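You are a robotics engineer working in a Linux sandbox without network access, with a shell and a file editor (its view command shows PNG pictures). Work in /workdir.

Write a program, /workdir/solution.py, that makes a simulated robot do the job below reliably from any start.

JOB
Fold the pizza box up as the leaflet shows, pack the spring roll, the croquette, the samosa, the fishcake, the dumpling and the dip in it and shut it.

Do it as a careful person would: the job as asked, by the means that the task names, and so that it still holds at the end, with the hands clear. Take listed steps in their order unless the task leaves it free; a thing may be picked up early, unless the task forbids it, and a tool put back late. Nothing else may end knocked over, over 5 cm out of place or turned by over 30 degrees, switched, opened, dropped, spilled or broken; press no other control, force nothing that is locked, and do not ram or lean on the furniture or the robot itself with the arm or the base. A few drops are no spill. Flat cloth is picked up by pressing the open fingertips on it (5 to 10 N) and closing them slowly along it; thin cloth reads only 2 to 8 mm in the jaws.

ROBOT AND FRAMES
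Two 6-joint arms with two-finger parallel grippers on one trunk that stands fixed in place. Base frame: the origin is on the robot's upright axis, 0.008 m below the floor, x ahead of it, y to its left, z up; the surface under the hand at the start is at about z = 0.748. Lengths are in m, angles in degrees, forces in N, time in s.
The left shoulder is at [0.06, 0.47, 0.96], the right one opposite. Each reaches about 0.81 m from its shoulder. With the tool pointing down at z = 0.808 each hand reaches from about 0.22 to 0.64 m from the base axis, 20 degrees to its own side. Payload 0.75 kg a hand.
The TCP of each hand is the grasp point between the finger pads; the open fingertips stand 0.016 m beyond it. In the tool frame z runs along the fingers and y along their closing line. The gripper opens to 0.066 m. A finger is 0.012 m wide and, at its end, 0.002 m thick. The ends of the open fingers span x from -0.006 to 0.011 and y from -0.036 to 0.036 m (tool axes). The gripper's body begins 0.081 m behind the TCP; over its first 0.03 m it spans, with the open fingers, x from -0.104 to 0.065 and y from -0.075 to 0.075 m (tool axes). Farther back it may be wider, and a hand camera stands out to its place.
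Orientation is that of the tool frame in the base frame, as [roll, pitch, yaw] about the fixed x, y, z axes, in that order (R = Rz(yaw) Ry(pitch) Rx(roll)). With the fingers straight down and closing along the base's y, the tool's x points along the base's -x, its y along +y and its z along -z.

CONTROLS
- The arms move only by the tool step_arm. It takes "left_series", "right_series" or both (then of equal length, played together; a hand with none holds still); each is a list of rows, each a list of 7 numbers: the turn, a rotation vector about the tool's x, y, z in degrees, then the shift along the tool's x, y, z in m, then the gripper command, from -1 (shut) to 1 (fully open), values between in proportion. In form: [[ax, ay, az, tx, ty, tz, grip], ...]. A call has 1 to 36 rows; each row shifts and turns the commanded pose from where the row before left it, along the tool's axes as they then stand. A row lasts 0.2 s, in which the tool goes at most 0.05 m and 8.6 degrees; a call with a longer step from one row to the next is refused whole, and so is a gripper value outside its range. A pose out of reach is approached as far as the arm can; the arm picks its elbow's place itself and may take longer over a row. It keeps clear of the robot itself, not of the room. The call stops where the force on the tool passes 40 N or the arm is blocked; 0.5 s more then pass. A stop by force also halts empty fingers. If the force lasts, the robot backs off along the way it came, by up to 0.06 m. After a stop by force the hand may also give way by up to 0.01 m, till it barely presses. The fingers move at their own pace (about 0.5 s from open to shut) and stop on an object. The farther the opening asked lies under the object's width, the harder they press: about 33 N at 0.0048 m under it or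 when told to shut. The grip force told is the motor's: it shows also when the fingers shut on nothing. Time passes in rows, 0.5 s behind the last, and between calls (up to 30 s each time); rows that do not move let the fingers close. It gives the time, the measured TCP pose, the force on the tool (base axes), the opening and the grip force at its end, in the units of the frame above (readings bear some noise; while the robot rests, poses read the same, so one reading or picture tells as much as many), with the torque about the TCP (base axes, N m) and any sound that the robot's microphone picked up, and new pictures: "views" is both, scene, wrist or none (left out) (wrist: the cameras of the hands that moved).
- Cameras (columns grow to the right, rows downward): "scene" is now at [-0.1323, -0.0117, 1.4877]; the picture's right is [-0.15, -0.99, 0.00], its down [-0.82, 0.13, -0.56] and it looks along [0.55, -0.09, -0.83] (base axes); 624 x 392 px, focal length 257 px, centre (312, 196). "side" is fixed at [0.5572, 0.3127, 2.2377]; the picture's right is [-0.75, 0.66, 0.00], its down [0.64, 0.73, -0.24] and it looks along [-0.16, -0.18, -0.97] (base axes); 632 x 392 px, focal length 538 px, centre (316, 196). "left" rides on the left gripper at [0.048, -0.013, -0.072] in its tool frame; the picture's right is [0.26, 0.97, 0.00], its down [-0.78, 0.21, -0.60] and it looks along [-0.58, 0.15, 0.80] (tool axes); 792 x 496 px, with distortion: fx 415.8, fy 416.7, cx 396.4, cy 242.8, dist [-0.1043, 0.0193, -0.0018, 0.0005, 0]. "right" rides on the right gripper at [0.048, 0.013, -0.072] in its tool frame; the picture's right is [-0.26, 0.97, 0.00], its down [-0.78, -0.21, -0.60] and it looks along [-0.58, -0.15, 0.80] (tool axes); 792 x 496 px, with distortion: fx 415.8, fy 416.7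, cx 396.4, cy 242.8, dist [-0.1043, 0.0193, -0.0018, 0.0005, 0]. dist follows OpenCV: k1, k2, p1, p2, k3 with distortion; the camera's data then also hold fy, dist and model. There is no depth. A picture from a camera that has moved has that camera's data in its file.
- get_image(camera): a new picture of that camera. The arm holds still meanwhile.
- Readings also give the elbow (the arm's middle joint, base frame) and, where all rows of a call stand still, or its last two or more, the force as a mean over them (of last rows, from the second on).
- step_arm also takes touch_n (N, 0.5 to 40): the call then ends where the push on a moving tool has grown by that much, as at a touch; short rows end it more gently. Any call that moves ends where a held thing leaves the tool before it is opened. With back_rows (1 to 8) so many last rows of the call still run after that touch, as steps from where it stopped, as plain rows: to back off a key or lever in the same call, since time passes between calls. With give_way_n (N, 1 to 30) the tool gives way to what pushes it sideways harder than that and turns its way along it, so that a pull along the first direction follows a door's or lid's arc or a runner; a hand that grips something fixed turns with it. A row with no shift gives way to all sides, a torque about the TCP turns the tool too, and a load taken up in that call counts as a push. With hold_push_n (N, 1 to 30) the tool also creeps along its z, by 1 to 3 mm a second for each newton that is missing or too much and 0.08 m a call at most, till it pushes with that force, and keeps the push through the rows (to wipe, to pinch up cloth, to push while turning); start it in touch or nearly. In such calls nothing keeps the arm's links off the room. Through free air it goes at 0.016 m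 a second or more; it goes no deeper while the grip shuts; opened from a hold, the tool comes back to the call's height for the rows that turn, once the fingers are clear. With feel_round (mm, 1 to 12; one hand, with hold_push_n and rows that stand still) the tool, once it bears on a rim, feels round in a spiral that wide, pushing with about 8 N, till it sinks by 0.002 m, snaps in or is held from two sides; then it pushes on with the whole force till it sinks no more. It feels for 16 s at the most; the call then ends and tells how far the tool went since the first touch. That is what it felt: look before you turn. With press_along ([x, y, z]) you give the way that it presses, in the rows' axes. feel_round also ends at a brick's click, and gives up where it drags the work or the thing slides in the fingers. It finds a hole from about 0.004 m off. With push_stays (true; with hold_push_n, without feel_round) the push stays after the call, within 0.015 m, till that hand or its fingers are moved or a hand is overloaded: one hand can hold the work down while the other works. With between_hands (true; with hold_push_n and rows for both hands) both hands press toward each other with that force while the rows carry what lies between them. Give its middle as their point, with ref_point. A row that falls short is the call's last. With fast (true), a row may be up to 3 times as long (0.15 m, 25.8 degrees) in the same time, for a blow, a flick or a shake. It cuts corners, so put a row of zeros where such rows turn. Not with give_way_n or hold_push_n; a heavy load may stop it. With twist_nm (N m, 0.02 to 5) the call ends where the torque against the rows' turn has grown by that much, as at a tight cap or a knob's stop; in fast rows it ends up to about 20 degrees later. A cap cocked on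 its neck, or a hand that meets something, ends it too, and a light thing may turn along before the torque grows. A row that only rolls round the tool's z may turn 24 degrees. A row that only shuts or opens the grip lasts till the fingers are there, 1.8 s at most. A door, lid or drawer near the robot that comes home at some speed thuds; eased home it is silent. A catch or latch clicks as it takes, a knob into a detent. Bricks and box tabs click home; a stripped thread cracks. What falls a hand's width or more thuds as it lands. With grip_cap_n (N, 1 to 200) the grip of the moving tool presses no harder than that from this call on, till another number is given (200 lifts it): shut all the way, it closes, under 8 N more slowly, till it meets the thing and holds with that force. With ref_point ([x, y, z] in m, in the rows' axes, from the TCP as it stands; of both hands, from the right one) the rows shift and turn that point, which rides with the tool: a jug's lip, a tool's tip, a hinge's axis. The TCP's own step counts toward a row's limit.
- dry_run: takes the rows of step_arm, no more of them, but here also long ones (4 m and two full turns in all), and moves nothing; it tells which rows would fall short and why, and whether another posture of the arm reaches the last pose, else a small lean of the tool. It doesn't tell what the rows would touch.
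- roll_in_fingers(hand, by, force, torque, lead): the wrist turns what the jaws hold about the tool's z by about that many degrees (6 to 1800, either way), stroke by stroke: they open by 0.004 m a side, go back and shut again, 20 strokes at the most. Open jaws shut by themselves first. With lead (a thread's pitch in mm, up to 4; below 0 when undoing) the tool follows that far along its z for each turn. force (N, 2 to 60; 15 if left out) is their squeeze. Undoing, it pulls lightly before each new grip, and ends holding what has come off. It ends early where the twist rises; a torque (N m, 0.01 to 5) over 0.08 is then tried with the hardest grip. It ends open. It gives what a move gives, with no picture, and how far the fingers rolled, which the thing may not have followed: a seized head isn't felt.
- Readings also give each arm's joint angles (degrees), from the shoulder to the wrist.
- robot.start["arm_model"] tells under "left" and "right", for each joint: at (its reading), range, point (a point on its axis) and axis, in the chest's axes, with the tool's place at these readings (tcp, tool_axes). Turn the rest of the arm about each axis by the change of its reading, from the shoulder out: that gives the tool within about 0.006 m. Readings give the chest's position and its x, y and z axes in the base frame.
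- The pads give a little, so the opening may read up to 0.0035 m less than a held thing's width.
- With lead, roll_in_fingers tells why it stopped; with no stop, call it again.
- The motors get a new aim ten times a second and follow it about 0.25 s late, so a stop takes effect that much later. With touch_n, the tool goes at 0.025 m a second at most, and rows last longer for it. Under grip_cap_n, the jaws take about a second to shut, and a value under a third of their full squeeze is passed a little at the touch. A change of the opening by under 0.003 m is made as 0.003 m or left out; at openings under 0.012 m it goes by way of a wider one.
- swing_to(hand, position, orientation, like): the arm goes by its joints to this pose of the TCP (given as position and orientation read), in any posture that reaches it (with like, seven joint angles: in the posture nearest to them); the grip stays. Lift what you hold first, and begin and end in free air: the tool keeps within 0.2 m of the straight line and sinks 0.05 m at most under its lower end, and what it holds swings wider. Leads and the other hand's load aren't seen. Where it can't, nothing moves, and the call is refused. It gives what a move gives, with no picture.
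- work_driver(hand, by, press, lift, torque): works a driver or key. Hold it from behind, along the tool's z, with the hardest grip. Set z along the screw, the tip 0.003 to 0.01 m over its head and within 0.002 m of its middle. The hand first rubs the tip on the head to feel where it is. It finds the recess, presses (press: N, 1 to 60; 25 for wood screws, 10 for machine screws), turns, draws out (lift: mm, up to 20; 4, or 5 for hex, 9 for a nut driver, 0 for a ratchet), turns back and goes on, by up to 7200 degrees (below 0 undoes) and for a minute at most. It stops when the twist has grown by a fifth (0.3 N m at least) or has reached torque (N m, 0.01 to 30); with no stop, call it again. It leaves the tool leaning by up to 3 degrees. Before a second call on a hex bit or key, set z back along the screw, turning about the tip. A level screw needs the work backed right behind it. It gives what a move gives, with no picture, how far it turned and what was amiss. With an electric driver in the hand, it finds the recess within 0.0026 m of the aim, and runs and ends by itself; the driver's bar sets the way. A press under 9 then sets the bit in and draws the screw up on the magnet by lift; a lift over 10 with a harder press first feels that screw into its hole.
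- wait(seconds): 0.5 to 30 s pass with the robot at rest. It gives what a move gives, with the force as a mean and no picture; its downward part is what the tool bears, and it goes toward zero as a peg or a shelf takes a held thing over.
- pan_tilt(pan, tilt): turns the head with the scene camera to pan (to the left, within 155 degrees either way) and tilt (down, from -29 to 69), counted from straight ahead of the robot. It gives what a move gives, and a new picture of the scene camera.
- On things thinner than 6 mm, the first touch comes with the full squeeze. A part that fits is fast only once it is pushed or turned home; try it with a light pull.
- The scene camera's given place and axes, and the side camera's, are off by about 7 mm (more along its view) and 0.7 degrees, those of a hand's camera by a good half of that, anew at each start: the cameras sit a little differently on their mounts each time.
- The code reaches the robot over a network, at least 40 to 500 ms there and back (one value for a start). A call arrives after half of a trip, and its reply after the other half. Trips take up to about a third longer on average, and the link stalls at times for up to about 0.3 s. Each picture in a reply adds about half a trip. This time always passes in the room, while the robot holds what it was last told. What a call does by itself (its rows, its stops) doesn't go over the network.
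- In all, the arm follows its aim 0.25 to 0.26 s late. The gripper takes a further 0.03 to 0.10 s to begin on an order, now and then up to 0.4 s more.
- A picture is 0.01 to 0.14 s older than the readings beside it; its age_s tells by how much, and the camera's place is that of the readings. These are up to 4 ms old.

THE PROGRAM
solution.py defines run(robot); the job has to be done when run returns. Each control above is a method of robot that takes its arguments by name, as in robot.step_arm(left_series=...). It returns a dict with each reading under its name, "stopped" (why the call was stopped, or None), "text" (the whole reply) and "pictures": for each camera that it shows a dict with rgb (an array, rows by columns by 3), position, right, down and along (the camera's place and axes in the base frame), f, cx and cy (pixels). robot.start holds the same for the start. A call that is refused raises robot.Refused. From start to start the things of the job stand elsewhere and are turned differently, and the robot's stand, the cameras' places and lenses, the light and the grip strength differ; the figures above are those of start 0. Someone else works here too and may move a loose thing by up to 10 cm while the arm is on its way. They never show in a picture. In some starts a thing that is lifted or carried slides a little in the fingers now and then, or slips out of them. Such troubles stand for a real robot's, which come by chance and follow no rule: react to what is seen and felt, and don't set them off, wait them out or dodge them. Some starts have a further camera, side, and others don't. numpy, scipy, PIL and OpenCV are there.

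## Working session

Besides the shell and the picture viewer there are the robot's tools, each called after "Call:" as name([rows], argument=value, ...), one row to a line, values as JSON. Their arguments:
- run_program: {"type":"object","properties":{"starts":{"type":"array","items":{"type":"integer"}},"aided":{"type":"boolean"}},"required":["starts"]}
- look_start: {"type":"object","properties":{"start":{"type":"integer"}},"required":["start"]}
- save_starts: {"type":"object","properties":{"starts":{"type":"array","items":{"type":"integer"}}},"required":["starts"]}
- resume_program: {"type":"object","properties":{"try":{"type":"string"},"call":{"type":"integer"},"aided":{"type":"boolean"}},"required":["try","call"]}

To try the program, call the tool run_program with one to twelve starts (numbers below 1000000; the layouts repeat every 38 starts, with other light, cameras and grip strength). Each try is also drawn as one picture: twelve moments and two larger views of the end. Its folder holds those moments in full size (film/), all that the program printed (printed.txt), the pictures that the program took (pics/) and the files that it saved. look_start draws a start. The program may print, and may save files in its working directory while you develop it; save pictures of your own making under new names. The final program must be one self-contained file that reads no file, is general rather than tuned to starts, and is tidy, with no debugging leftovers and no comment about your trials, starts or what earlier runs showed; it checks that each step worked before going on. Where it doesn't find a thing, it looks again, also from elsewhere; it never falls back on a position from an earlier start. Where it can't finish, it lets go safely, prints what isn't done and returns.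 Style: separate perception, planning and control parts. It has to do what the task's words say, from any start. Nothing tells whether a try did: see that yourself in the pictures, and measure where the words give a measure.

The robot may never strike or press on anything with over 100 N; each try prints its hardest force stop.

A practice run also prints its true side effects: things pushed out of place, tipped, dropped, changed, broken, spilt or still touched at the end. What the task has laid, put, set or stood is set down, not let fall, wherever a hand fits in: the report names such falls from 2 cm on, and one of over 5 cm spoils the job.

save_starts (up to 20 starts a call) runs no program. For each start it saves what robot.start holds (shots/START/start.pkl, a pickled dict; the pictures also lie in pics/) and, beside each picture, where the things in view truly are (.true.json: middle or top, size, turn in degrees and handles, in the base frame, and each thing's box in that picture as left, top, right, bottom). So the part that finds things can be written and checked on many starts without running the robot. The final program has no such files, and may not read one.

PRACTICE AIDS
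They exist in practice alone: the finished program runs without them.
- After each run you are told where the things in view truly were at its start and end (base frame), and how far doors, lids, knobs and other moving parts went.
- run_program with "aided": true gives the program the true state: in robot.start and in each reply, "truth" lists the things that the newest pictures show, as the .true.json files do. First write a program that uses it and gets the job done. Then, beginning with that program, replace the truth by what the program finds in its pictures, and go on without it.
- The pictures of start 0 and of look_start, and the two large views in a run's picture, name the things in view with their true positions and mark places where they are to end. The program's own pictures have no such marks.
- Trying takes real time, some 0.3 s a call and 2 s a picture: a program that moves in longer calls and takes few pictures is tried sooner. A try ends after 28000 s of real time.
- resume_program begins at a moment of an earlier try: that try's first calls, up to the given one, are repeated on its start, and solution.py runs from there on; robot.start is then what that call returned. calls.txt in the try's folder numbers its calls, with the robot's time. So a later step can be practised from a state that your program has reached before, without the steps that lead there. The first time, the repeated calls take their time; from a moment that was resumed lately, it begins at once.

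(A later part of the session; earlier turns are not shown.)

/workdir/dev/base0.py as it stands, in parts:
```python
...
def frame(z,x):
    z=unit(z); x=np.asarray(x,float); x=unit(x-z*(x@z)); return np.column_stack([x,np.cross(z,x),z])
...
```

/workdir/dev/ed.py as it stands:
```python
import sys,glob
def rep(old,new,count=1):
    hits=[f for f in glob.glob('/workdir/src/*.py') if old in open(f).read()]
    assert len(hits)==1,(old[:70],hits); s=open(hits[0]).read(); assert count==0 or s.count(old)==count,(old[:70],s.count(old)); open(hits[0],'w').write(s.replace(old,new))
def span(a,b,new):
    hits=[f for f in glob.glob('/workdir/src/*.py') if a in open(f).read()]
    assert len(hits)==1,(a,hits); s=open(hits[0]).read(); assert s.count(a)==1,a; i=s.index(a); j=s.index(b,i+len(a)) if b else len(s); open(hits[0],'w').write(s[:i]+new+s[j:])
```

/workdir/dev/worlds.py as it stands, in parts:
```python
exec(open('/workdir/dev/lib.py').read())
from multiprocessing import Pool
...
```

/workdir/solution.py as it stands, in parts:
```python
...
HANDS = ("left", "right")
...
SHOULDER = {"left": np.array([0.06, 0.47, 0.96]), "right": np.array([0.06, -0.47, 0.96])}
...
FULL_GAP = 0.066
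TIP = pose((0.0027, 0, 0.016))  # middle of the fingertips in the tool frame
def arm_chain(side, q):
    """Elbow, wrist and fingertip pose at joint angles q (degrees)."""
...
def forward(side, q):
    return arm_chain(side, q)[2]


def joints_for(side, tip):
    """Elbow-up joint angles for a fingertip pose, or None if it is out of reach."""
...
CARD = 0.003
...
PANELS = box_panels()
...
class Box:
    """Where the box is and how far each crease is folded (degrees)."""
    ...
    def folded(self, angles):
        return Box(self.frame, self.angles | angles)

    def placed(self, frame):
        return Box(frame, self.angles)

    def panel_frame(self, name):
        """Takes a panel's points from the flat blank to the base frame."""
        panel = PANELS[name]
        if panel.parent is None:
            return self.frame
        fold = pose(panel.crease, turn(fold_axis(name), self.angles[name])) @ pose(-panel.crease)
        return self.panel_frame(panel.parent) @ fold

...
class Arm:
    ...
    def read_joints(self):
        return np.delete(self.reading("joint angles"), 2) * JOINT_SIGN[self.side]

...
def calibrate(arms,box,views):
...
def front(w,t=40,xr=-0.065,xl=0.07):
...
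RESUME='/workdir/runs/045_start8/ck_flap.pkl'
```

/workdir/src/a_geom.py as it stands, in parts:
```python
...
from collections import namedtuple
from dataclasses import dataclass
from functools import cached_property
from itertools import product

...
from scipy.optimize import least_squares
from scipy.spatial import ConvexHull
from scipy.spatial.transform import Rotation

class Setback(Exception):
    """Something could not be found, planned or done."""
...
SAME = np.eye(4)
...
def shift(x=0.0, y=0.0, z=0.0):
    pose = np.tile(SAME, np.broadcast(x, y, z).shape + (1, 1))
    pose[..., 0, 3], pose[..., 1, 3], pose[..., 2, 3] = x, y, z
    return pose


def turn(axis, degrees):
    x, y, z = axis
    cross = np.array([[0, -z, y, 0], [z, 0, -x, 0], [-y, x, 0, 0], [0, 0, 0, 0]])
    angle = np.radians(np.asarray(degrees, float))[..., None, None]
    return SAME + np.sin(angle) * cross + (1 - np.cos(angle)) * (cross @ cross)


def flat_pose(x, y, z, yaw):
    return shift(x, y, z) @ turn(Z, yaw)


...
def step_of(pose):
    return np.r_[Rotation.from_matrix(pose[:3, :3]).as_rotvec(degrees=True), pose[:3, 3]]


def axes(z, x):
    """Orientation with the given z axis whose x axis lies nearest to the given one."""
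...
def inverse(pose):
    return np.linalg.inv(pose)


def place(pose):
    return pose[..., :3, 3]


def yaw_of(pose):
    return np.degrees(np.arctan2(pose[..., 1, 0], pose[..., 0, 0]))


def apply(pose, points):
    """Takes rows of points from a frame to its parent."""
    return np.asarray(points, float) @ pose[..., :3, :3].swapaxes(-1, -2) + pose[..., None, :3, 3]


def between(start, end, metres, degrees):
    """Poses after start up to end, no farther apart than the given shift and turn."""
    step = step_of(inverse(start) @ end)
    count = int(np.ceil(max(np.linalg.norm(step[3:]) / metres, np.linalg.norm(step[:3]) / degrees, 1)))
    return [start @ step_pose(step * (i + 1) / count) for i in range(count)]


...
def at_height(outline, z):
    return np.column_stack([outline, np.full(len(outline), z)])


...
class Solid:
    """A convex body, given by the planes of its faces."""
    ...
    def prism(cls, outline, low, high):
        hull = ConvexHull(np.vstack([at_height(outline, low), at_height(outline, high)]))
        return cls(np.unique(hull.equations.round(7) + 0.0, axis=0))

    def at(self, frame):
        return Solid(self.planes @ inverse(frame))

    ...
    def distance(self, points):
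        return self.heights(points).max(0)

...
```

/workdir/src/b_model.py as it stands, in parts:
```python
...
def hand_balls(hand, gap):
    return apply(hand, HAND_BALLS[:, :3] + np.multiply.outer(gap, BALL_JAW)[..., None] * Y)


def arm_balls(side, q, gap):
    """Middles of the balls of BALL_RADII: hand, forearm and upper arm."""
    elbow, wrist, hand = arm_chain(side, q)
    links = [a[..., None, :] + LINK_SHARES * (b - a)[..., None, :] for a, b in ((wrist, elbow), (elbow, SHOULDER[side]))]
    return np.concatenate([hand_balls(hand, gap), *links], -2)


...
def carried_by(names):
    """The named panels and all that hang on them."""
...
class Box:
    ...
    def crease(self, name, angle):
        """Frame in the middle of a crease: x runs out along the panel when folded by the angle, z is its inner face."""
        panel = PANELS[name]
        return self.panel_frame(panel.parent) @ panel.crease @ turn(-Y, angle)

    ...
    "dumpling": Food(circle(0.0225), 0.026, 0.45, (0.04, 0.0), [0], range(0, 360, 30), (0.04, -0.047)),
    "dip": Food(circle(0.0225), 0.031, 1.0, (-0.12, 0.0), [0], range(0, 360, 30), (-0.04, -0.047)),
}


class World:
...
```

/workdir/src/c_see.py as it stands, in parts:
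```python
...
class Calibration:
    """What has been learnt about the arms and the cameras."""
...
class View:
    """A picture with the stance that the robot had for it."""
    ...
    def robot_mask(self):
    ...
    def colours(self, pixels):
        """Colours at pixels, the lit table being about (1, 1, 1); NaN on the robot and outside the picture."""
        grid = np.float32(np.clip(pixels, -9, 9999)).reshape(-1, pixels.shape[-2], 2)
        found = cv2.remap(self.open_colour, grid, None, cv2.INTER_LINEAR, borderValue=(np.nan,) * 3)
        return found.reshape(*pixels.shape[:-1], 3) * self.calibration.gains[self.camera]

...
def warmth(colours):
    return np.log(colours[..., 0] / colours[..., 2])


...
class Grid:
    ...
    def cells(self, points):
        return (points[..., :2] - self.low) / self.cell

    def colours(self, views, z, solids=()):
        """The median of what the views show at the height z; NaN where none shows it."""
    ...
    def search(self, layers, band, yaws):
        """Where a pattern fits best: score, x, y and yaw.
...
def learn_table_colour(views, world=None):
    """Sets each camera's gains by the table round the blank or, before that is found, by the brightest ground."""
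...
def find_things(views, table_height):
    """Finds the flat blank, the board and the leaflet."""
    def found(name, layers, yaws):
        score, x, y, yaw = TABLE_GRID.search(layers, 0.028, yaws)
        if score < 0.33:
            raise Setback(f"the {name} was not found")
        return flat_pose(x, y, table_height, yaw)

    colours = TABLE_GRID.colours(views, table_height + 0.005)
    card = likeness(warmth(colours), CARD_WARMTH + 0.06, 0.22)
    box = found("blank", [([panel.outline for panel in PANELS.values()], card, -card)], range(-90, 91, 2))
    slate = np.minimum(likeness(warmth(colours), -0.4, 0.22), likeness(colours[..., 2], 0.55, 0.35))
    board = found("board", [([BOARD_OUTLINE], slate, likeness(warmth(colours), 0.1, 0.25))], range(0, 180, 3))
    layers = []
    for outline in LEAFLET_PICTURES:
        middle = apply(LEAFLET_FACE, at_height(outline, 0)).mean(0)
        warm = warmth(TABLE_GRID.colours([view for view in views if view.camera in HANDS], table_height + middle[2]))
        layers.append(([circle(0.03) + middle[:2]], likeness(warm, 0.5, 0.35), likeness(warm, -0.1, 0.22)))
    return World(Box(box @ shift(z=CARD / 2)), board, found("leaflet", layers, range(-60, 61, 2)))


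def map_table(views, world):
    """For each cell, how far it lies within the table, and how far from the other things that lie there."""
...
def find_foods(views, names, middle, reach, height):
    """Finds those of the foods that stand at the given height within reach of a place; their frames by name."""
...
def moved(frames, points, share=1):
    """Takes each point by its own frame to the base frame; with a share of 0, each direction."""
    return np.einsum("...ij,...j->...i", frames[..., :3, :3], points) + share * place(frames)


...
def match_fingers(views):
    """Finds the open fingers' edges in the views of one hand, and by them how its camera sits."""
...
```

```bash
cd /workdir && cat > src/e_arm.py <<'E'
# ===========================================================================
# Control: the arms
# ===========================================================================

JOINT_STIFFNESS = np.array([80, 220, 200, 80, 100, 20])  # N m a radian
MOST_ROWS = 36


class Rig:
    """The robot's arms and cameras, and its newest readings."""

    def __init__(self, robot):
        self.robot, self.reply, self.calibration = robot, robot.start, Calibration()
        self.arms = {side: Arm(self, side) for side in HANDS}
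        self.sounds = []

    def call(self, control, **arguments):
        try:
            reply = getattr(self.robot, control)(**arguments)
        except self.robot.Refused as refusal:
            raise Setback(f"the robot refused {control}: {refusal}") from refusal
        self.sounds += re.findall(r"\w+", reply.get("heard", ""))
        return reply

    def wait(self, seconds):
        self.reply = self.call("wait", seconds=seconds)

    def views(self, cameras):
        self.wait(0.5)
        return [View(self.reply | self.call("get_image", camera=camera), camera, self.calibration) for camera in cameras]


class Arm:
    """Moves the true fingertips of one soft arm, allowing for sag, friction and wanted forces."""

    def __init__(self, rig, side):
        self.rig, self.side = rig, side
        self.trim = np.zeros(6)  # what is left of the following error, learnt on the way
        self.heading = np.zeros(6)  # the way each joint last turned, from -1 to 1
        self.force, self.finger = np.zeros(3), 0
        self.gap_asked = FULL_GAP
        self.goal = self.read()  # joint angles as they should read
        self.command = forward(side, self.goal + self.give(self.goal)[0]) @ inverse(TIP)
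        if np.linalg.norm(step_of(DOWN @ self.command)[:3]) < 3:
            self.command[:3, :3] = DOWN[:3, :3]

    def read(self):
        return read_joints(self.rig.reply, self.side)

    @property
    def offsets(self):
        return self.rig.calibration.offsets[self.side]

    @property
    def joints(self):
        return self.goal + self.offsets

    @property
    def aim(self):
        return forward(self.side, self.joints)

    @property
    def hand(self):
        return forward(self.side, self.read() + self.offsets)

    @property
    def gap(self):
        return self.rig.reply[f"{self.side}_finger_gap"]

    @property
    def balls(self):
        return arm_balls(self.side, self.joints, self.gap)

    def fingertip(self, finger):
        return place(self.hand @ shift(y=finger * self.gap / 2))

    def finger_toward(self, direction):
        return np.sign(self.aim[:3, 1] @ direction)

    def give(self, q):
        """Lead that each joint needs against the arm's weight, and against its friction."""
        elbow, wrist, hand = arm_chain(self.side, q)
        load = (8.7 * elbow + 8.9 * wrist + 2.9 * place(hand) - 20.5 * SHOULDER[self.side]) @ turn(Z, q[0])[:3, 0]
        return np.array([0, 0.4 - 0.24 * load, -0.3, 0, 0, 0]), np.array([0.33, 0.11 * abs(load), 0.42, 0.05, 0.07, 0.3])

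    def rows_to(self, q):
        """Rows that bring the read joint angles to q while the fingertips exert the present force."""
        self.heading = np.clip(self.heading + (q - self.goal) / 0.25, -1, 1)
        self.goal = q
        sag, friction = self.give(q)
        lead = friction * self.heading
        if self.force.any():
            points = place(forward(self.side, q + np.eye(7, 6) / 100) @ shift(y=self.finger * self.gap / 2))
            push = np.degrees((points[:6] - points[6]) @ self.force / np.radians(0.01) / JOINT_STIFFNESS)
            lead = push + np.where(lead * push < 0, lead * np.exp(-(push / friction) ** 2), lead)
        rows = []
        for pose in between(self.command, forward(self.side, q + sag + lead + self.trim) @ inverse(TIP), 0.049, 8.5):
            rows.append([*step_of(inverse(self.command) @ pose).tolist(), 2 * self.gap_asked / FULL_GAP - 1])
            self.command = pose
        return rows

    def follow(self, path, gap=None, squeeze=None, push=None, finger=None):
        """Goes through true joint angles.

        The jaws go to the gap with the squeeze (N) at most. The push (N, base axes) is built up on the way,
        at the finger on that side of the tool's y axis or, with 0, at both. What is left out stays as it was.
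        """
        self.gap_asked = self.gap_asked if gap is None else float(np.clip(gap, 0, FULL_GAP))
        self.finger = self.finger if finger is None else finger
        options = {} if squeeze is None else {"grip_cap_n": float(squeeze)}
        steps = list(zip(path, np.linspace(self.force, self.force if push is None else push, len(path) + 1)[1:]))
        while steps:
            rows, sources = [], []
            for i, (q, self.force) in enumerate(steps):
                rows += self.rows_to(q - self.offsets)
                sources += [i] * (len(rows) - len(sources))
                if len(rows) > MOST_ROWS - 4:
                    break
            self.rig.reply = reply = self.rig.call("step_arm", **{f"{self.side}_series": rows}, **options)
            trouble = reply["stopped"] or "".join(text for name, text in reply.items() if "out of reach" in name)
            if not trouble:
                steps = steps[sources[-1] + 1:]
                continue
            self.take_stock()
            if "left the tool" not in trouble:
                self.force = np.zeros(3)
                raise Setback(f"the {self.side} arm was held up: {trouble}")
            steps = steps[sources[min(int(re.search(r"row (\d+)", trouble)[1]), len(rows)) - 1]:]

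    def take_stock(self):
        """After a stop the robot commands the pose that it measures."""
        self.goal = self.read()
        self.command = forward(self.side, self.goal) @ inverse(TIP)
        self.trim = np.zeros(6)

    def move(self, *poses, metres=0.02, degrees=5, **options):
        """Goes straight from pose to pose, by at most the given metres and degrees a row."""
        steps = [step for pair in zip((self.aim, *poses), poses) for step in between(*pair, metres, degrees)]
        path = joints_for(self.side, np.array(steps))
        if joint_margin(path - self.offsets).min() < -4:
            raise Setback(f"a pose is out of the {self.side} arm's reach")
        self.follow(path, **options)

    def back_off(self, distance, **options):
        self.move(self.aim @ shift(z=-distance), **options)

    def stay(self, rows=3, **options):
        self.follow([self.joints] * rows, **options)

    def settle(self, within=0.001):
        """Takes up the following error in free air."""
        for _ in range(4):
            if np.linalg.norm(place(self.hand) - place(self.aim)) < within:
                return
            lag = self.goal - self.read()
            self.trim += lag * [0.8, 0.8, 0.8, 0.5, 0.5, 0.5]
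            self.heading = np.clip(self.heading + lag / 0.15, -1, 1)
            self.stay(1)

    def shut(self, squeeze):
        """Closes the jaws till they come to rest."""
        for _ in range(6):
            before = self.gap
            self.stay(4, gap=0, squeeze=squeeze)
            if self.gap < CARD or self.gap > before - 0.0005:
                return


E
cat > src/d_plan.py <<'E'
# ===========================================================================
# Planning: hand poses against the box
# ===========================================================================
# A spin of 1 or -1 picks one of the two ways round that the hand can take the same grip.

def pry_pose(name, along, spin, box, inside, height, lean, gap):
    """One fingertip stands so far inside a crease; the other reaches out over the panel and is raised by the lean."""
    return (Box(box.frame).crease(name, 0) @ shift(-inside, along, height) @ turn(-Y, lean) @ shift(gap / 2)
            @ axes(-Z, spin * Y))


def grip_pose(name, along, pitch, spin, box, angle, radius, back=0.0):
    """The jaws lie on both faces of a panel folded by the angle; the fingers point at the crease, less the pitch."""
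    return box.crease(name, angle) @ shift(radius, along) @ turn(Z, pitch) @ shift(back) @ axes(-X, spin * Y)


def poke_pose(x, roll, box, y, z, lean):
    """The fingertips at a point of the box frame, with the hand leaning toward the front."""
    return box.frame @ shift(x, y, z) @ turn(X, lean) @ turn(Z, roll) @ DOWN


def slope_of(box, name):
    """By how much a panel rises from its crease."""
    outward, flat = box.crease(name, box.angles[name])[:3, 0], Box(box.frame).crease(name, 0)[:3, 0]
    return np.degrees(np.arctan2(outward[2], outward @ flat))


SIGHT = 18  # degrees off the fingers' direction at which a hand's camera has its clearest view


def viewpoint(target, heading, tilt, distance):
    """Hand pose from which its camera looks at the target."""
    return (shift(*target) @ turn(Z, heading) @ turn(-Y, tilt + SIGHT) @ shift(z=distance) @ turn(Y, SIGHT) @ DOWN
            @ shift(*-place(CAMERA_MOUNT["left"]) * (1, 0, 1)))


def rest_pose(side, target):
    """Hand pose out of the other arm's way, with the target in sight."""
    spot = SHOULDER[side] + (0.23, -0.04 * SIGN[side], 0.08)
    x, y, z = target - spot - 0.09 * Z
    heading, tilt = np.degrees([np.arctan2(y, x), np.arctan2(np.hypot(x, y), -z)])
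    return flat_pose(*spot, heading) @ turn(-Y, np.clip(tilt - SIGHT, 0, 35)) @ DOWN


SURVEY_POSES = {"left": [flat_pose(x, y, 1.04, yaw) @ DOWN for x, y, yaw in
                         ((0.3, 0.2, 0), (0.34, 0.28, 60), (0.3, 0.42, 0), (0.34, 0.45, -90))],
                "right": [flat_pose(x, y, 1.04, yaw) @ DOWN for x, y, yaw in
                          ((0.3, -0.22, 0), (0.3, -0.4, 10), (0.34, -0.35, 80))]}


# ===========================================================================
# Planning: the ways in which each piece of work can be done
# ===========================================================================
# A task is a list of options. An option is a tuple of ways that are all needed, the working hand's first.

BLANK = Box(SAME)
SIDES = ("near side", "far side")
EARS = ("near front ear", "far front ear", "near back ear", "far back ear")
WINGS = ("far wing", "near wing")
FRONT = ("front wall", "wall top", "inner wall")
TRAY = BLANK.folded(dict.fromkeys(SIDES + EARS + FRONT, 90))
PRESS_DEPTH = 0.02  # how far below the fingertips the command of a pressing hand lies


class Way:
    """One hand's part in a task: its pose function, and in the box frame its key poses and the card's path."""

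    def __init__(self, side, pose, keys, gap, cost=0.0, sweep=()):
        self.side, self.pose, self.keys, self.gap, self.cost = side, pose, np.array(keys), gap, cost
        self.sweep = np.reshape(sweep, (-1, 3))


def sweep_of(box, name, angles):
    """Points that the card passes through as a crease is folded."""
    return np.vstack([apply(box.folded({name: np.array(angles)}).panel_frame(part), at_height(PANELS[part].outline, 0))
                      .reshape(-1, 3) for part in carried_by([name])])


def side_by_side(works, holds):
    """Those pairs of a working and a holding way whose hands keep clear of each other."""
    def apart(work, hold):
        spans = hand_balls(work.keys, work.gap)[:, :, None] - hand_balls(hold.keys[1], hold.gap)
        return (np.linalg.norm(spans, axis=-1) - HAND_BALLS[:, 3] - HAND_BALLS[:, 3:]).min()

    return [(work, hold) for work, hold in product(works, holds) if work.side != hold.side and apart(work, hold) > 0.015]


@cache
def pry_task(name):
    options = []
    for side, along, spin in product(HANDS, (0, -0.05, 0.05) if name in SIDES else (0, -0.02, 0.02), (1, -1)):
        pose = partial(pry_pose, name, along, spin)
        keys = pose(BLANK, 0.012, [0.06, -PRESS_DEPTH, -PRESS_DEPTH], [0, -4, 40], FULL_GAP)
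        options.append((Way(side, pose, keys, FULL_GAP, 2 * abs(along), sweep_of(BLANK, name, [30])),))
    return options


@cache
def side_fold_task(name):
    options = []
    for side, along, pitch, spin in product(HANDS, (0, -0.05, 0.05), (0, -20, 20), (1, -1)):
        pose = partial(grip_pose, name, along, pitch, spin)
        keys = [*shift(0.015 * SIGN[name.split()[0]]) @ pose(BLANK, 90, [0.075, 0.008]), *pose(BLANK, [75, 110, 143], 0.03)]
        options.append((Way(side, pose, keys, FULL_GAP, abs(along) + abs(pitch) / 200),))
    return options


@cache
def carry_ways(name):
    ways = []
    for side, along, pitch, spin in product(HANDS, (0, -0.05, 0.05), (0, -30, 30), (1, -1)):
        pose = partial(grip_pose, name, along, pitch, spin)
        ways.append(Way(side, pose, pose(BLANK, 88, 0.025, [0.055, 0]), 0.045, abs(along) + abs(pitch) / 300))
    return ways


@cache
def pin_ways():
    """Ways to hold the blank still by pressing on a part that lies flat."""
    ways = []
    for side, y, lean in (("right", -0.135, 45), ("right", -0.19, 45), ("right", -0.19, 25),
                          ("left", 0.2, -25), ("left", 0.3, 0)):
        for x, roll in product((-0.07, 0, 0.07), (0, 90, 180, 270)):
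            pose = partial(poke_pose, x, roll, y=y, lean=lean)
            ways.append(Way(side, pose, pose(BLANK, z=[0.04, 0, -0.01]), 0.0))
    return ways


def twist_ways(box, name, sides, radius, height, slants, angles):
    """Ways to grip an upright panel from above, at a height over the middle of its crease, and turn it."""
    up = PANELS[name].crease[:3, 1] @ PANELS[PANELS[name].parent].crease[:3, 0]
    ways = []
    for side, (rank, slant), spin in product(sides, enumerate(slants), (1, -1)):
        pose = partial(grip_pose, name, up * height, up * (90 - slant), spin, radius=radius)
        ways.append(Way(side, pose, [pose(box, angles[0], back=0.045), *pose(box, np.linspace(*angles, 7))], 0.035, rank / 20))
    return ways


@cache
def ear_task(name, start=0):
    return side_by_side(twist_ways(TRAY, name, HANDS, 0.04, 0.005, [0], (start, 160)), pin_ways())


# ===========================================================================
# Planning: choosing ways, places for the box and routes for the arms
# ===========================================================================

def joint_margin(q):
    return np.minimum(q - JOINT_LOW, JOINT_HIGH - q).min(-1)


class Planner:
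    """Rates poses by their ease: 1 with room to spare, 0 at the limit of the joints or of the free space."""

    def __init__(self, world, calibration):
        self.world, self.calibration = world, calibration

    def things(self):
        """What stands on the table besides the box, each with the distance to keep from it."""
        world = self.world
        return [(LEAFLET.at(world.leaflet), 0.015), (BOARD.at(world.board), 0.004)] + [
            (FOOD_SOLIDS[name].at(frame), 0.008) for name, frame in world.foods.items()]

    @staticmethod
    def clearance(balls, things):
        """How much room an arm has to spare; its upper arm may come near the robot's body."""
        lower = len(BALL_RADII) - len(LINK_SHARES)
        spare = [(solid.distance(balls) - BALL_RADII).min(-1) - margin for solid, margin in things]
        spare += [(solid.distance(balls) - BALL_RADII)[..., :lower].min(-1) - 0.016 for solid in ROBOT_BODY]
        return np.min(spare, axis=0)

    def ease(self, side, poses, gap, things):
        q = joints_for(side, poses)
        return np.minimum(np.minimum(joint_margin(q - self.calibration.offsets[side]) / 10, 1),
                          self.clearance(arm_balls(side, q, gap), things) / 0.02)

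    def on_map(self, layer, points):
        return map_coordinates(self.world.table_map[layer], np.moveaxis(TABLE_GRID.cells(points), -1, 0), order=1, cval=-1)

    def card_room(self, points):
        """How far the card is from touching something."""
        solids = [*ROBOT_BODY, LEAFLET.at(self.world.leaflet), BOARD.at(self.world.board @ shift(z=0.02))]
        return np.min([solid.distance(points).min(-1) for solid in solids], axis=0)

    def way_ease(self, way, frames):
        poses = frames[:, None] @ way.keys
        q = joints_for(way.side, poses)
        ease = np.minimum(joint_margin(q - self.calibration.offsets[way.side]).min(1) / 10, 1)
        ease[abs(np.diff(q, axis=1)).max((1, 2)) > 170] = -1
        able = ease > 0
        if able.any():
            poses = poses[able]
            limits = [self.ease(way.side, poses, way.gap, self.things()).min(1)]
            limits += list((self.on_map(0, place(poses[:, way.keys[:, 2, 3] < 0])).T - way.gap / 2) / 0.02)
            if len(way.sweep):
                limits.append((self.card_room(apply(frames[able], way.sweep)) - 0.004) / 0.015)
            ease[able] = np.min(limits, axis=0)
        return ease

    def rate(self, task, frames):
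        """The merit of each option with the box at each frame; it is negative where the option can't be done."""
        eases = {way: self.way_ease(way, frames) for way in set().union(*task)}
        return np.array([np.min([eases[way] for way in option], axis=0) * (1 - sum(way.cost for way in option))
                         for option in task])

    def choose(self, task, held=None):
        """The best option with the box where it is, if possible one that keeps the held way; None without any."""
        merits = self.rate(task, self.world.box.frame[None])[:, 0]
        best = np.argmax(merits + [held in option and merit > 0.2 for option, merit in zip(task, merits)])
        return task[best] if merits[best] > 0.12 else None

    def box_room(self, frames):
        """How much room the box has to spare at each frame."""
        box = self.world.box.placed(SAME)
        rim = np.flatnonzero(RIM_PARTS < len(PANELS))[::4]
        outline = np.vstack([moved(box.frames[RIM_PARTS[rim]], RIM_POINTS[rim]), sweep_of(box, "floor", [0])])
        outline = apply(frames, outline[(abs(outline[:, 0]) > 0.09) | (abs(outline[:, 1]) > 0.1)])
        floor = apply(frames, at_height(0.8 * PANELS["floor"].outline, 0))
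        return np.min([self.card_room(outline) - 0.012, self.on_map(1, outline).min(-1) - 0.012,
                       self.on_map(0, floor).min(-1)], axis=0)

    def find_move(self, tasks, ways, yaws):
        """Where to put the box for the first task and for as many of the following as may be, and the way to move it."""
        now = self.world.box.frame
        x, y, yaw = np.reshape(np.meshgrid(np.arange(0.25, 0.6, 0.012), np.arange(-0.2, 0.45, 0.025), yaws), (3, -1))
        frames = flat_pose(x, y, now[2, 3], yaw)
        steps = np.column_stack([x - now[0, 3], y - now[1, 3], yaw - yaw_of(now)])
        scores = -2 * np.hypot(steps[:, 0], steps[:, 1]) - abs(steps[:, 2]) / 200
        merit = np.clip(0.5 + self.box_room(frames) / 0.02, 0, 1)
        merit[merit < 0.5] = 0
        for rank, task in enumerate(tasks):
            able = merit > 0.2
            if not able.any():
                break
            merit[able] = np.minimum(merit[able], self.rate(task, frames[able]).max(0))
            scores += np.where(merit > 0.2, np.minimum(merit, 0.7) * (1 if rank else 3), 0 if rank else -np.inf)
        shares = np.linspace(0, 1, 9)
        for best in np.argsort(-scores)[:min(np.isfinite(scores).sum(), 150)]:
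            dx, dy, turned = steps[best, :, None] * shares
            path = shift(dx, dy) @ now @ turn(Z, turned)
            room = self.box_room(path)
            if room.min() > min(room[0], -0.004) - 0.002:
                merits = self.rate([(way,) for way in ways], path).min(1)
                if merits.max() > 0.12:
                    return ways[merits.argmax()], path
        raise Setback("there is no place to which the box can be moved for the next fold")

    def route(self, side, start, goal, gap, other_balls):
        """Joint angles from start to goal that keep the arm clear of everything."""
        table = Solid(np.array([[0, 0, 1, -self.world.table_height]]))
        things = [(solid, 0) for solid in [table, *self.world.box.solids, *[solid for solid, _ in self.things()]]]

        def room(q):
            balls = arm_balls(side, q, gap)
            spans = cdist(balls.reshape(-1, 3), other_balls).reshape(*balls.shape[:-1], -1)
            return np.minimum(self.clearance(balls, things), ((spans - BALL_RADII).min(-1) - BALL_RADII).min(-1))

        def line(a, b):
            return np.linspace(a, b, int(np.max(abs(b - a) / (3.5, 3.5, 5, 7, 7, 7))) + 2)[1:]

        ends = np.array([start, goal])
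        end_room = room(ends).min()
        if room(line(start, goal)).min() > min(0.03, end_room - 0.001):
            return line(start, goal)
        raised = joints_for(side, shift(z=[0.03, 0.07, 0.12, 0.2, 0.3])[:, None] @ forward(side, ends)).reshape(-1, 6)
        drawn_in = [np.r_[q[0], bend, q[3:]] for q in ends for bend in ((-20, 90), (-10, 60), (-25, 120))]
        nodes = np.vstack([ends, raised[joint_margin(raised) > 0], drawn_in])
        costs, least = np.zeros((2, len(nodes), len(nodes)))
        for i, j in combinations(range(len(nodes)), 2):
            rooms = room(line(nodes[i], nodes[j]))
            costs[i, j] = np.sum(1 + (np.maximum(0.04 - rooms, 0) / 0.012) ** 4)
            least[i, j] = least[j, i] = rooms.min()
        _, toward_goal = shortest_path(costs, directed=False, indices=1, return_predecessors=True)
        path, node = [], 0
        while node != 1:
            if least[node, toward_goal[node]] < min(0.004, end_room) - 0.003:
                raise Setback(f"the {side} arm has no free route")
            path += list(line(nodes[node], nodes[toward_goal[node]]))
            node = toward_goal[node]
        return path

    def viewpoints(self, side, targets, distance):
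        """Joint angles at which a hand's camera looks at one of the targets from free space."""
        heading, tilt = np.reshape(np.meshgrid(np.arange(0, 360, 30), [-15, 5, 25]), (2, -1))
        poses = np.concatenate([viewpoint(target, heading, tilt, distance) for target in targets])
        things = self.things() + [(solid, 0.02) for solid in self.world.box.solids]
        return joints_for(side, poses[self.ease(side, poses, FULL_GAP, things) > 0.9])


def most_varied(stances, taken, count):
    """Picks joint angles that differ as much as can be from those taken and from each other."""
    picked = []
    while len(picked) < min(count, len(stances)):
        weights = np.array([1.5, 1.5, 1, 1.5, 1.5, 0.5])
        picked.append(stances[cdist(stances * weights, (taken + picked) * weights).min(1).argmax()])
    return picked


E
python3 - <<'E'
import sys; sys.path.insert(0,'/workdir/dev')
from ed import *
rep("from dataclasses import dataclass\nfrom functools import cached_property\nfrom itertools import product","from functools import cache, cached_property, partial\nfrom itertools import combinations, product")
rep("from scipy.spatial import ConvexHull\n","from scipy.sparse.csgraph import shortest_path\nfrom scipy.spatial import ConvexHull\nfrom scipy.spatial.distance import cdist\n")
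rep('''range(0, 360, 30), (-0.04, -0.047)),
}
''','''range(0, 360, 30), (-0.04, -0.047)),
}
FOOD_SOLIDS = {name: Solid.prism(food.outline, -0.02, food.height) for name, food in FOODS.items()}
''')
rep("warm = warmth(TABLE_GRID.colours([view for view in views if view.camera in HANDS], table_height + middle[2]))","warm = warmth(TABLE_GRID.colours(views, table_height + middle[2]))")
E
cat > src/f_job.py <<'E'
# ===========================================================================
# Control: looking, travelling, holding and moving the box
# ===========================================================================

class Bench:
    """The robot at the table, with what it knows of the things there."""

    def __init__(self, robot):
        self.rig = Rig(robot)
        self.arms = self.rig.arms
        self.world = self.planner = None
        self.held = None  # the way in which a hand now holds the box still
        self.tasks_ahead = []

    @property
    def box(self):
        return self.world.box

    def expect(self, angles):
        self.world.box = self.box.folded(angles)

    def survey(self):
        """Finds the things from high up, then calibrates arms and cameras on close views of them."""
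        rig, views = self.rig, []
        for side in reversed(HANDS):
            arm = self.arms[side]
            for q in joints_for(side, np.array(SURVEY_POSES[side])):
                arm.follow(joint_line(arm.joints, q), gap=FULL_GAP)
                views += rig.views([side])
        views += rig.views(["scene"])
        fingers = {side: match_fingers([view for view in views if view.camera == side]) for side in HANDS}
        for view in views:
            view.hidden = view.robot_mask()
        learn_table_colour(views)
        world = find_things(views, TABLE_GUESS)
        learn_table_colour(views, world)
        world = calibrate(views, fingers, world, (40, 30, 20, 10))
        self.adopt(calibrate(views, fingers, find_things(views, world.table_height), (15, 10, 6)))
        close_views = []
        for side in HANDS:
            arm = self.arms[side]
            targets = [place(self.world.board), *apply(self.box.frame, [(x, y, 0) for x in (-0.07, 0.07) for y in (-0.13, 0.15)])]
            stances = self.planner.viewpoints(side, targets[side == "left":], 0.22)
            for q in sorted(most_varied(stances, [arm.joints], 5), key=lambda q: -q[5] * SIGN[side]):
                self.travel(arm, forward(side, q))
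                close_views += rig.views([side])
            self.rest(arm)
        self.adopt(calibrate(views + close_views, fingers, self.world, (30, 15, 8, 5)))
        learn_table_colour(views, self.world)
        self.world.table_map = map_table(views, self.world)
        self.world.foods = find_foods([view for view in views if view.camera == "right"], FOODS, place(self.world.board),
                                      0.16, self.world.table_height + BOARD_HEIGHT)

    def adopt(self, world):
        self.world, self.planner = world, Planner(world, self.rig.calibration)

    def travel(self, arm, pose, gap=None):
        route = self.planner.route(arm.side, arm.joints, joints_for(arm.side, pose), max(arm.gap, gap or 0),
                                   self.arms[OTHER[arm.side]].balls)
        arm.follow(route, gap=gap)

    def rest(self, arm):
        pose = rest_pose(arm.side, place(self.box.frame))
        if np.linalg.norm(place(pose) - place(arm.aim)) > 0.005:
            self.travel(arm, pose, FULL_GAP)


E
python3 - <<'E'
import sys; sys.path.insert(0,'/workdir/dev')
from ed import *
rep('''        def line(a, b):
            return np.linspace(a, b, int(np.max(abs(b - a) / (3.5, 3.5, 5, 7, 7, 7))) + 2)[1:]

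''','')
rep("(line(","(joint_line(",0); rep("return line(","return joint_line(")
rep('''class Planner:''','''def joint_line(start, goal):
    return np.linspace(start, goal, int(np.max(abs(goal - start) / (3.5, 3.5, 5, 6, 6, 6))) + 2)[1:]


class Planner:''')
E
cat > src/z_dev.py <<'E'

# ---- development harness ----
import pickle, builtins, time, traceback, sys
np.set_printoptions(precision=3, suppress=True, linewidth=200)
class Log:
    def __init__(s,robot):
        s.robot=robot; s.log=[]; s.start=robot.start; s.Refused=robot.Refused; s.T={}; s.age={}; s.add('start',{},robot.start)
    def add(s,n,k,r):
        s.log.append((n,k,{a:(b if a!='pictures' else {c:{x:y for x,y in p.items() if x!='rgb'} for c,p in b.items()}) for a,b in r.items() if a!='text'}))
        for c,p in r.get('pictures',{}).items():
            p['file']='c%04d_%s.jpg'%(s.n(),c); cv2.imwrite(p['file'],p['rgb'][...,::-1],[cv2.IMWRITE_JPEG_QUALITY,95,cv2.IMWRITE_JPEG_SAMPLING_FACTOR,cv2.IMWRITE_JPEG_SAMPLING_FACTOR_444])
        if n=='step_arm': s.T={}
        for t in r.get('truth',[]) if r.get('pictures') else []: s.T[t['name'].replace('pizza box ','').replace('left','near').replace('right','far').replace('lid wing','wing')]=t
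        if r.get('stopped'): dbg('STOPPED',r['stopped'][:110])
        if r.get('heard'): dbg('HEARD',r['heard'])
    def n(s): return len(s.log)-1+CALL0
    def __getattr__(s,n):
        if n.startswith('__'): raise AttributeError(n)
        def f(**k):
            r=getattr(s.robot,n)(**k); s.add(n,k,r); return r
        return f
def dbg(*a): builtins.print('[%d]'%LOG.n() if LOG else '',*a,file=OUT or sys.stdout,flush=True)
def short(n): return ''.join(w[0] for w in n.split())+('g' if 'wing' in n else '')
def mm(v): return ' '.join(str(int(round(1e3*x))) for x in np.ravel(v))
class _P(pickle.Pickler):
    def persistent_id(s,o):
        if o is LOG and o is not None: return 'LOG'
        if (isinstance(o,type) or type(o) is type(dbg)) and globals().get(o.__name__) is o and o.__module__==Log.__module__: return o.__name__
class _U(pickle.Unpickler):
    def persistent_load(s,i): return globals()[i]
def dump(name,state):
    with open(name,'wb') as f: _P(f).dump(state)
def load(name): return _U(open(name,'rb')).load()
def checkpoint(name,state): dump('ck_%s.pkl'%name.replace(' ','_'),(LOG.n(),state)); dbg('CK',name,'t=%d real=%d'%(state.rig.reply['clock'],time.time()-T0))
def light(v): return dict(camera=v.camera,joints=v.joints,gaps=v.gaps,picture={k:x for k,x in v.picture.items() if k!='rgb'})
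def box_report(b,names=()):
    T=LOG.T; t=T.get('pizza box'); s='box %s y%.1f'%(mm(place(b.frame)[:2]),yaw_of(b.frame))
    if t: s+=' err %s %.1f t%g'%(mm(place(b.frame)-t['centre']),yaw_of(b.frame)-t['yaw'],t['tilt'])
    for n in PANELS:
        tv=T.get(n,{}).get('now')
        if n in names or (tv is not None and abs(tv-b.angles[n])>6): s+=' %s%s=%d'%('' if n in names else '!',short(n),round(b.angles[n]))+('' if tv is None else '/%d'%round(tv))
    return s
LOOKS=[]
def wrap(owner,name,after):
    get,put=(owner.__getitem__,owner.__setitem__) if isinstance(owner,dict) else (partial(getattr,owner),partial(setattr,owner)); f=get(name)
    def g(*a,**k):
        try: r=f(*a,**k)
        except Setback as e:
            if LOG: after(e,*a,**k)
            raise
        if LOG: after(r,*a,**k)
        return r
    put(name,g)
def _track(r,views,world,ranges,*a,**k):
    bad=isinstance(r,Setback); LOOKS.append(dict(n=LOG.n(),views=[light(v) for v in views],frame=world.box.frame,angles=world.box.angles,ranges=ranges,truth=dict(LOG.T),result=None if bad else (r.frame,r.angles)))
    dbg('look',len(LOOKS)-1,*(('FAIL',r,box_report(world.box,ranges)) if bad else (box_report(r,ranges),)))
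def _survey(r,b):
    if isinstance(r,Setback): return
    c=b.rig.calibration; T={t['name']:t for n,k,x in LOG.log for t in x.get('truth',[])}; LOG.T={'pizza box':T['pizza box']} if T else {}
    dbg('survey',box_report(b.box),'leaf',mm(place(b.world.leaflet)[:2]),round(yaw_of(b.world.leaflet)),'off',*[o.round(1) for o in c.offsets.values()],*[n[:2]+(str(round(1e3*np.linalg.norm((place(F)-T[n]['centre'])[:2]))) if n in T else '') for n,F in b.world.foods.items()])
def _cal(r,views,*a): dump('survey.pkl',[light(v) for v in views])
wrap(globals(),'track_box',_track); wrap(globals(),'calibrate',_cal); wrap(globals(),'find_things',_cal); wrap(Bench,'survey',_survey)
def wayname(w): return w.side[0]+str([round(float(x),3) if not isinstance(x,str) else short(x) for x in w.pose.args]+[float(x) for x in w.pose.keywords.values()]).replace(' ','').replace("'",'').replace('.0,',',').replace('.0]',']')
wrap(Planner,'find_move',lambda r,*a:dbg('MOVE',*((r,) if isinstance(r,Setback) else (wayname(r[0]),'to',mm(place(r[1][-1])[:2]),round(yaw_of(r[1][-1]))))))
LOG=OUT=None; CALL0=0; T0=time.time()
def run(robot):
    global LOG,OUT,CALL0,T0
    OUT=open('out.txt','w'); LOG=Log(robot); T0=time.time()
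    if RESUME: CALL0,job=load(RESUME)
    else: job=Job(LOG)
    try: main(job)
    except Exception as e: dbg('EXC',[(f.name,f.lineno) for f in traceback.extract_tb(e.__traceback__) if f.name!='g'][2:],repr(e))
    finally: pickle.dump(LOG.log,open('log.pkl','wb')); dump('looks.pkl',(job.rig.calibration,job.world,LOOKS)); checkpoint('end',job)
E
cat > mk.sh <<'E'
#!/bin/bash
# mk.sh main.py [checkpoint.pkl]
cd /workdir
(cat src/[a-z]_*.py $1; if [ -n "$2" ]; then echo "RESUME='/workdir/$(ls $2)'"; else echo "RESUME=None"; fi) > solution.py
python3 -m py_compile solution.py
E
cat > out.sh <<'E'
#!/bin/bash
# out.sh [how many runs] [lines each] [grep -v pattern]
cd /workdir; for d in $(ls -d runs/* | tail -${1:-1}); do echo "== $d"; grep -v "${3:-^$}" $d/out.txt | tail -${2:-200} | sed 's/  */ /g; s/\[ /[/g' | cut -c1-330; done
E
cat > dev/m_survey.py <<'E'
Job=Bench
def main(job): job.survey()
E
tail -c 200 src/a_geom.py | cat -A | tail -3; ./mk.sh dev/m_survey.py; df -h /workdir | tail -1; du -sh runs
```

```text
    return np.min([solid.hit(origin, rays) for solid in solids], axis=0) - ranges$
$
$
/dev/vda        252G  2.7G   79G   4% /
945M	runs
```

Call:
run_program(starts=[6,10,15], aided=true)

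```text
start 6: the program ran to its end; ended at 125 s after 57 calls; force stops 0; side effects: none; picture: runs/057_start6/film.png
truly, at the start (base frame, m): pizza box middle [0.44, 0.202, 0.733], turned 12.0 degrees; spring roll middle [0.527, -0.146, 0.754], turned 93.0 degrees; pizza box inside top [0.44, 0.203, 0.735], turned 12.0 degrees; croquette middle [0.46, -0.105, 0.755], turned 84.0 degrees; samosa middle [0.444, -0.191, 0.752], turned 99.0 degrees; fishcake middle [0.38, -0.099, 0.751], turned 89.0 degrees; dumpling middle [0.364, -0.184, 0.755], turned 81.0 degrees; dip middle [0.294, -0.143, 0.757], turned 104.0 degrees; pizza box left front ear middle [0.344, 0.045, 0.733], turned to -0.0 degrees (shut 90.0, open 0.0); chopping board middle [0.409, -0.144, 0.737], turned 89.0 degrees; pizza box left side middle [0.316, 0.175, 0.733], turned to 0.0 degrees (shut 90.0, open 0.0); pizza box front wall middle [0.468, 0.072, 0.733], turned to -0.0 degrees (shut 90.0, open 0.0); pizza box wall top middle [0.474, 0.044, 0.733], turned to -0.0 degrees (shut 90.0, open 0.0); pizza box inner wall middle [0.48, 0.017, 0.733], turned to 0.0 degrees (shut 90.0, open 0.0); pizza box left back ear middle [0.288, 0.304, 0.733], turned to 0.0 degrees (shut 90.0, open 0.0); pizza box right front ear middle [0.592, 0.099, 0.733], turned to -0.0 degrees (shut 90.0, open 0.0)
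truly, at the end (base frame, m): pizza box middle [0.44, 0.202, 0.733], turned 12.0 degrees; spring roll middle [0.527, -0.146, 0.754], turned 93.0 degrees; pizza box inside top [0.44, 0.203, 0.735], turned 12.0 degrees; croquette middle [0.46, -0.105, 0.755], turned 84.0 degrees; samosa middle [0.444, -0.191, 0.752], turned 99.0 degrees; fishcake middle [0.38, -0.099, 0.751], turned 89.0 degrees; dumpling middle [0.364, -0.184, 0.755], turned 81.0 degrees; dip middle [0.294, -0.143, 0.757], turned 104.0 degrees; pizza box left lid wing middle [0.269, 0.434, 0.733], turned to 0.0 degrees (shut 90.0, open 0.0); pizza box lid middle [0.385, 0.455, 0.733], turned to -0.0 degrees (shut 90.0, open 0.0); pizza box left back ear middle [0.288, 0.304, 0.733], turned to 0.0 degrees (shut 90.0, open 0.0); pizza box lid flap middle [0.359, 0.575, 0.733], turned to 0.0 degrees (shut 90.0, open 0.0); pizza box back wall middle [0.412, 0.331, 0.733], turned to -0.0 degrees (shut 90.0, open 0.0); pizza box right lid wing middle [0.499, 0.483, 0.733], turned to 0.0 degrees (shut 90.0, open 0.0); pizza box left side middle [0.316, 0.175, 0.733], turned to 0.0 degrees (shut 90.0, open 0.0); pizza box right back ear middle [0.536, 0.357, 0.733], turned to 0.0 degrees (shut 90.0, open 0.0)
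truly, parts that move: pizza box left front ear turns from 90 (shut) to 0 (open) degrees: -0 at the start, -0 to -0 on the way, -0 at the end; pizza box left side turns from 90 (shut) to 0 (open) degrees: 0 at the start, 0 to 0 on the way, 0 at the end; pizza box front wall turns from 90 (shut) to 0 (open) degrees: -0 at the start, -0 to -0 on the way, -0 at the end; pizza box wall top turns from 90 (shut) to 0 (open) degrees: -0 at the start, -0 to -0 on the way, -0 at the end; pizza box inner wall turns from 90 (shut) to 0 (open) degrees: 0 at the start, 0 to 0 on the way, 0 at the end; pizza box left back ear turns from 90 (shut) to 0 (open) degrees: 0 at the start, 0 to 0 on the way, 0 at the end; pizza box right front ear turns from 90 (shut) to 0 (open) degrees: -0 at the start, -0 to -0 on the way, -0 at the end; pizza box back wall turns from 90 (shut) to 0 (open) degrees: -0 at the start, -0 to -0 on the way, -0 at the end

start 10: the program ran to its end; ended at 118 s after 58 calls; force stops 0; side effects: none; picture: runs/057_start10/film.png
truly, at the start (base frame, m): pizza box middle [0.253, 0.247, 0.742], turned 2.0 degrees; spring roll middle [0.339, -0.047, 0.762], turned -157.0 degrees; pizza box inside top [0.253, 0.248, 0.743], turned 2.0 degrees; croquette middle [0.324, -0.124, 0.763], turned -166.0 degrees; samosa middle [0.41, -0.11, 0.761], turned -151.0 degrees; fishcake middle [0.345, -0.201, 0.759], turned -161.0 degrees; dumpling middle [0.43, -0.188, 0.763], turned -169.0 degrees; dip middle [0.415, -0.267, 0.766], turned -146.0 degrees; pizza box wall top middle [0.258, 0.086, 0.742], turned to -0.0 degrees (shut 90.0, open 0.0); pizza box front wall middle [0.257, 0.114, 0.742], turned to -0.0 degrees (shut 90.0,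 open 0.0); pizza box inner wall middle [0.259, 0.057, 0.742], turned to 0.0 degrees (shut 90.0, open 0.0); pizza box right front ear middle [0.384, 0.118, 0.742], turned to -0.0 degrees (shut 90.0, open 0.0); chopping board middle [0.378, -0.158, 0.745], turned -161.0 degrees; pizza box left front ear middle [0.13, 0.11, 0.742], turned to -0.0 degrees (shut 90.0, open 0.0); pizza box right side middle [0.38, 0.251, 0.742], turned to 0.0 degrees (shut 90.0, open 0.0); pizza box left side middle [0.126, 0.243, 0.742], turned to -0.0 degrees (shut 90.0, open 0.0)
truly, at the end (base frame, m): pizza box middle [0.253, 0.247, 0.742], turned 2.0 degrees; spring roll middle [0.339, -0.047, 0.762], turned -157.0 degrees; pizza box inside top [0.253, 0.248, 0.743], turned 2.0 degrees; croquette middle [0.324, -0.124, 0.763], turned -166.0 degrees; samosa middle [0.41, -0.11, 0.761], turned -151.0 degrees; fishcake middle [0.345, -0.201, 0.759], turned -161.0 degrees; dumpling middle [0.43, -0.188, 0.763], turned -169.0 degrees; dip middle [0.415, -0.267, 0.766], turned -146.0 degrees; pizza box back wall middle [0.249, 0.379, 0.742], turned to -0.0 degrees (shut 90.0, open 0.0); pizza box lid middle [0.245, 0.506, 0.742], turned to 0.0 degrees (shut 90.0, open 0.0); pizza box right back ear middle [0.376, 0.382, 0.742], turned to 0.0 degrees (shut 90.0, open 0.0); pizza box right lid wing middle [0.362, 0.513, 0.742], turned to 0.0 degrees (shut 90.0, open 0.0); pizza box left back ear middle [0.122, 0.374, 0.742], turned to 0.0 degrees (shut 90.0, open 0.0); pizza box left lid wing middle [0.128, 0.506, 0.742], turned to 0.0 degrees (shut 90.0, open 0.0); pizza box lid flap middle [0.241, 0.628, 0.742], turned to 0.0 degrees (shut 90.0, open 0.0); pizza box right side middle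 [0.38, 0.251, 0.742], turned to 0.0 degrees (shut 90.0, open 0.0)
truly, parts that move: pizza box wall top turns from 90 (shut) to 0 (open) degrees: -0 at the start, -0 to -0 on the way, -0 at the end; pizza box front wall turns from 90 (shut) to 0 (open) degrees: -0 at the start, -0 to -0 on the way, -0 at the end; pizza box inner wall turns from 90 (shut) to 0 (open) degrees: 0 at the start, 0 to 0 on the way, 0 at the end; pizza box right front ear turns from 90 (shut) to 0 (open) degrees: -0 at the start, -0 to -0 on the way, -0 at the end; pizza box left front ear turns from 90 (shut) to 0 (open) degrees: -0 at the start, -0 to -0 on the way, -0 at the end; pizza box right side turns from 90 (shut) to 0 (open) degrees: 0 at the start, 0 to 0 on the way, 0 at the end; pizza box left side turns from 90 (shut) to 0 (open) degrees: -0 at the start, -0 to -0 on the way, -0 at the end; pizza box back wall turns from 90 (shut) to 0 (open) degrees: -0 at the start, -0 to -0 on the way, -0 at the end

start 15: the program ran to its end; ended at 119 s after 56 calls; force stops 0; side effects: none; picture: runs/057_start15/film.png
truly, at the start (base frame, m): pizza box middle [0.563, 0.196, 0.733], turned -25.0 degrees; spring roll middle [0.281, -0.101, 0.753], turned -136.0 degrees; pizza box inside top [0.564, 0.197, 0.734], turned -25.0 degrees; croquette middle [0.294, -0.178, 0.754], turned -145.0 degrees; samosa middle [0.369, -0.135, 0.752], turned -130.0 degrees; fishcake middle [0.341, -0.243, 0.75], turned -140.0 degrees; dumpling middle [0.416, -0.201, 0.754], turned -148.0 degrees; dip middle [0.43, -0.28, 0.757], turned -125.0 degrees; pizza box left front ear middle [0.392, 0.129, 0.733], turned to -0.0 degrees (shut 90.0, open 0.0); chopping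 board middle [0.357, -0.191, 0.736], turned -140.0 degrees; pizza box wall top middle [0.495, 0.049, 0.733], turned to -0.0 degrees (shut 90.0, open 0.0); pizza box inner wall middle [0.484, 0.024, 0.733], turned to 0.0 degrees (shut 90.0, open 0.0); pizza box front wall middle [0.507, 0.076, 0.733], turned to -0.0 degrees (shut 90.0, open 0.0); pizza box left side middle [0.447, 0.249, 0.733], turned to 0.0 degrees (shut 90.0, open 0.0); pizza box right front ear middle [0.623, 0.022, 0.733], turned to -0.0 degrees (shut 90.0, open 0.0); pizza box left back ear middle [0.503, 0.369, 0.733], turned to 0.0 degrees (shut 90.0, open 0.0)
truly, at the end (base frame, m): pizza box middle [0.563, 0.196, 0.733], turned -25.0 degrees; spring roll middle [0.281, -0.101, 0.753], turned -136.0 degrees; pizza box inside top [0.564, 0.197, 0.734], turned -25.0 degrees; croquette middle [0.294, -0.178, 0.754], turned -145.0 degrees; samosa middle [0.369, -0.135, 0.752], turned -130.0 degrees; fishcake middle [0.341, -0.243, 0.75], turned -140.0 degrees; dumpling middle [0.416, -0.201, 0.754], turned -148.0 degrees; dip middle [0.43, -0.28, 0.757], turned -125.0 degrees; pizza box left back ear middle [0.503, 0.369, 0.733], turned to 0.0 degrees (shut 90.0, open 0.0); pizza box left side middle [0.447, 0.249, 0.733], turned to 0.0 degrees (shut 90.0, open 0.0); chopping board middle [0.357, -0.191, 0.736], turned -140.0 degrees; pizza box left lid wing middle [0.566, 0.484, 0.733], turned to 0.0 degrees (shut 90.0, open 0.0)
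truly, parts that move: pizza box left front ear turns from 90 (shut) to 0 (open) degrees: -0 at the start, -0 to -0 on the way, -0 at the end; pizza box wall top turns from 90 (shut) to 0 (open) degrees: -0 at the start, -0 to -0 on the way, -0 at the end; pizza box inner wall turns from 90 (shut) to 0 (open) degrees: 0 at the start, 0 to 0 on the way, 0 at the end; pizza box front wall turns from 90 (shut) to 0 (open) degrees: -0 at the start, -0 to -0 on the way, -0 at the end; pizza box left side turns from 90 (shut) to 0 (open) degrees: 0 at the start, 0 to 0 on the way, 0 at the end; pizza box right front ear turns from 90 (shut) to 0 (open) degrees: -0 at the start, -0 to -0 on the way, -0 at the end; pizza box left back ear turns from 90 (shut) to 0 (open) degrees: 0 at the start, 0 to 0 on the way, 0 at the end; pizza box back wall turns from 90 (shut) to 0 (open) degrees: -0 at the start, -0 to -0 on the way, -0 at the end
```

```bash
cd /workdir && ./out.sh 3
```

```text
== runs/057_start10
[58] survey box 253 244 y1.4 err 0 -3 -1 -0.6 t0 leaf 534 229 -1 off [-0.3 0.2 -0.4 -1. -0.3 -2.5] [-0.6 -0.3 0.4 1.2 0.6 -3. ] fi3 sa7 cr2 sp1 di5 du3
[58] CK end t=118 real=109
== runs/057_start15
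[56] survey box 560 199 y-24.4 err -3 3 -2 0.6 t0 leaf 727 41 -43 off [-0.2 0.2 0. 1.4 1.2 -0.4] [0.3 0.4 -0.3 0.1 -0.2 -0. ] fi3 sa7 cr2 di2 du4 sp6
[56] CK end t=118 real=108
== runs/057_start6
[57] survey box 446 200 y12.0 err 6 -2 0 0.0 t0 leaf 680 192 -18 off [-0.8 0.2 -0.3 1.3 -1.7 3.4] [-0.3 -0.2 0.1 0.9 -1.2 -0.9] sa10 cr4 sp6 fi5 du5
[57] CK end t=124 real=109
```

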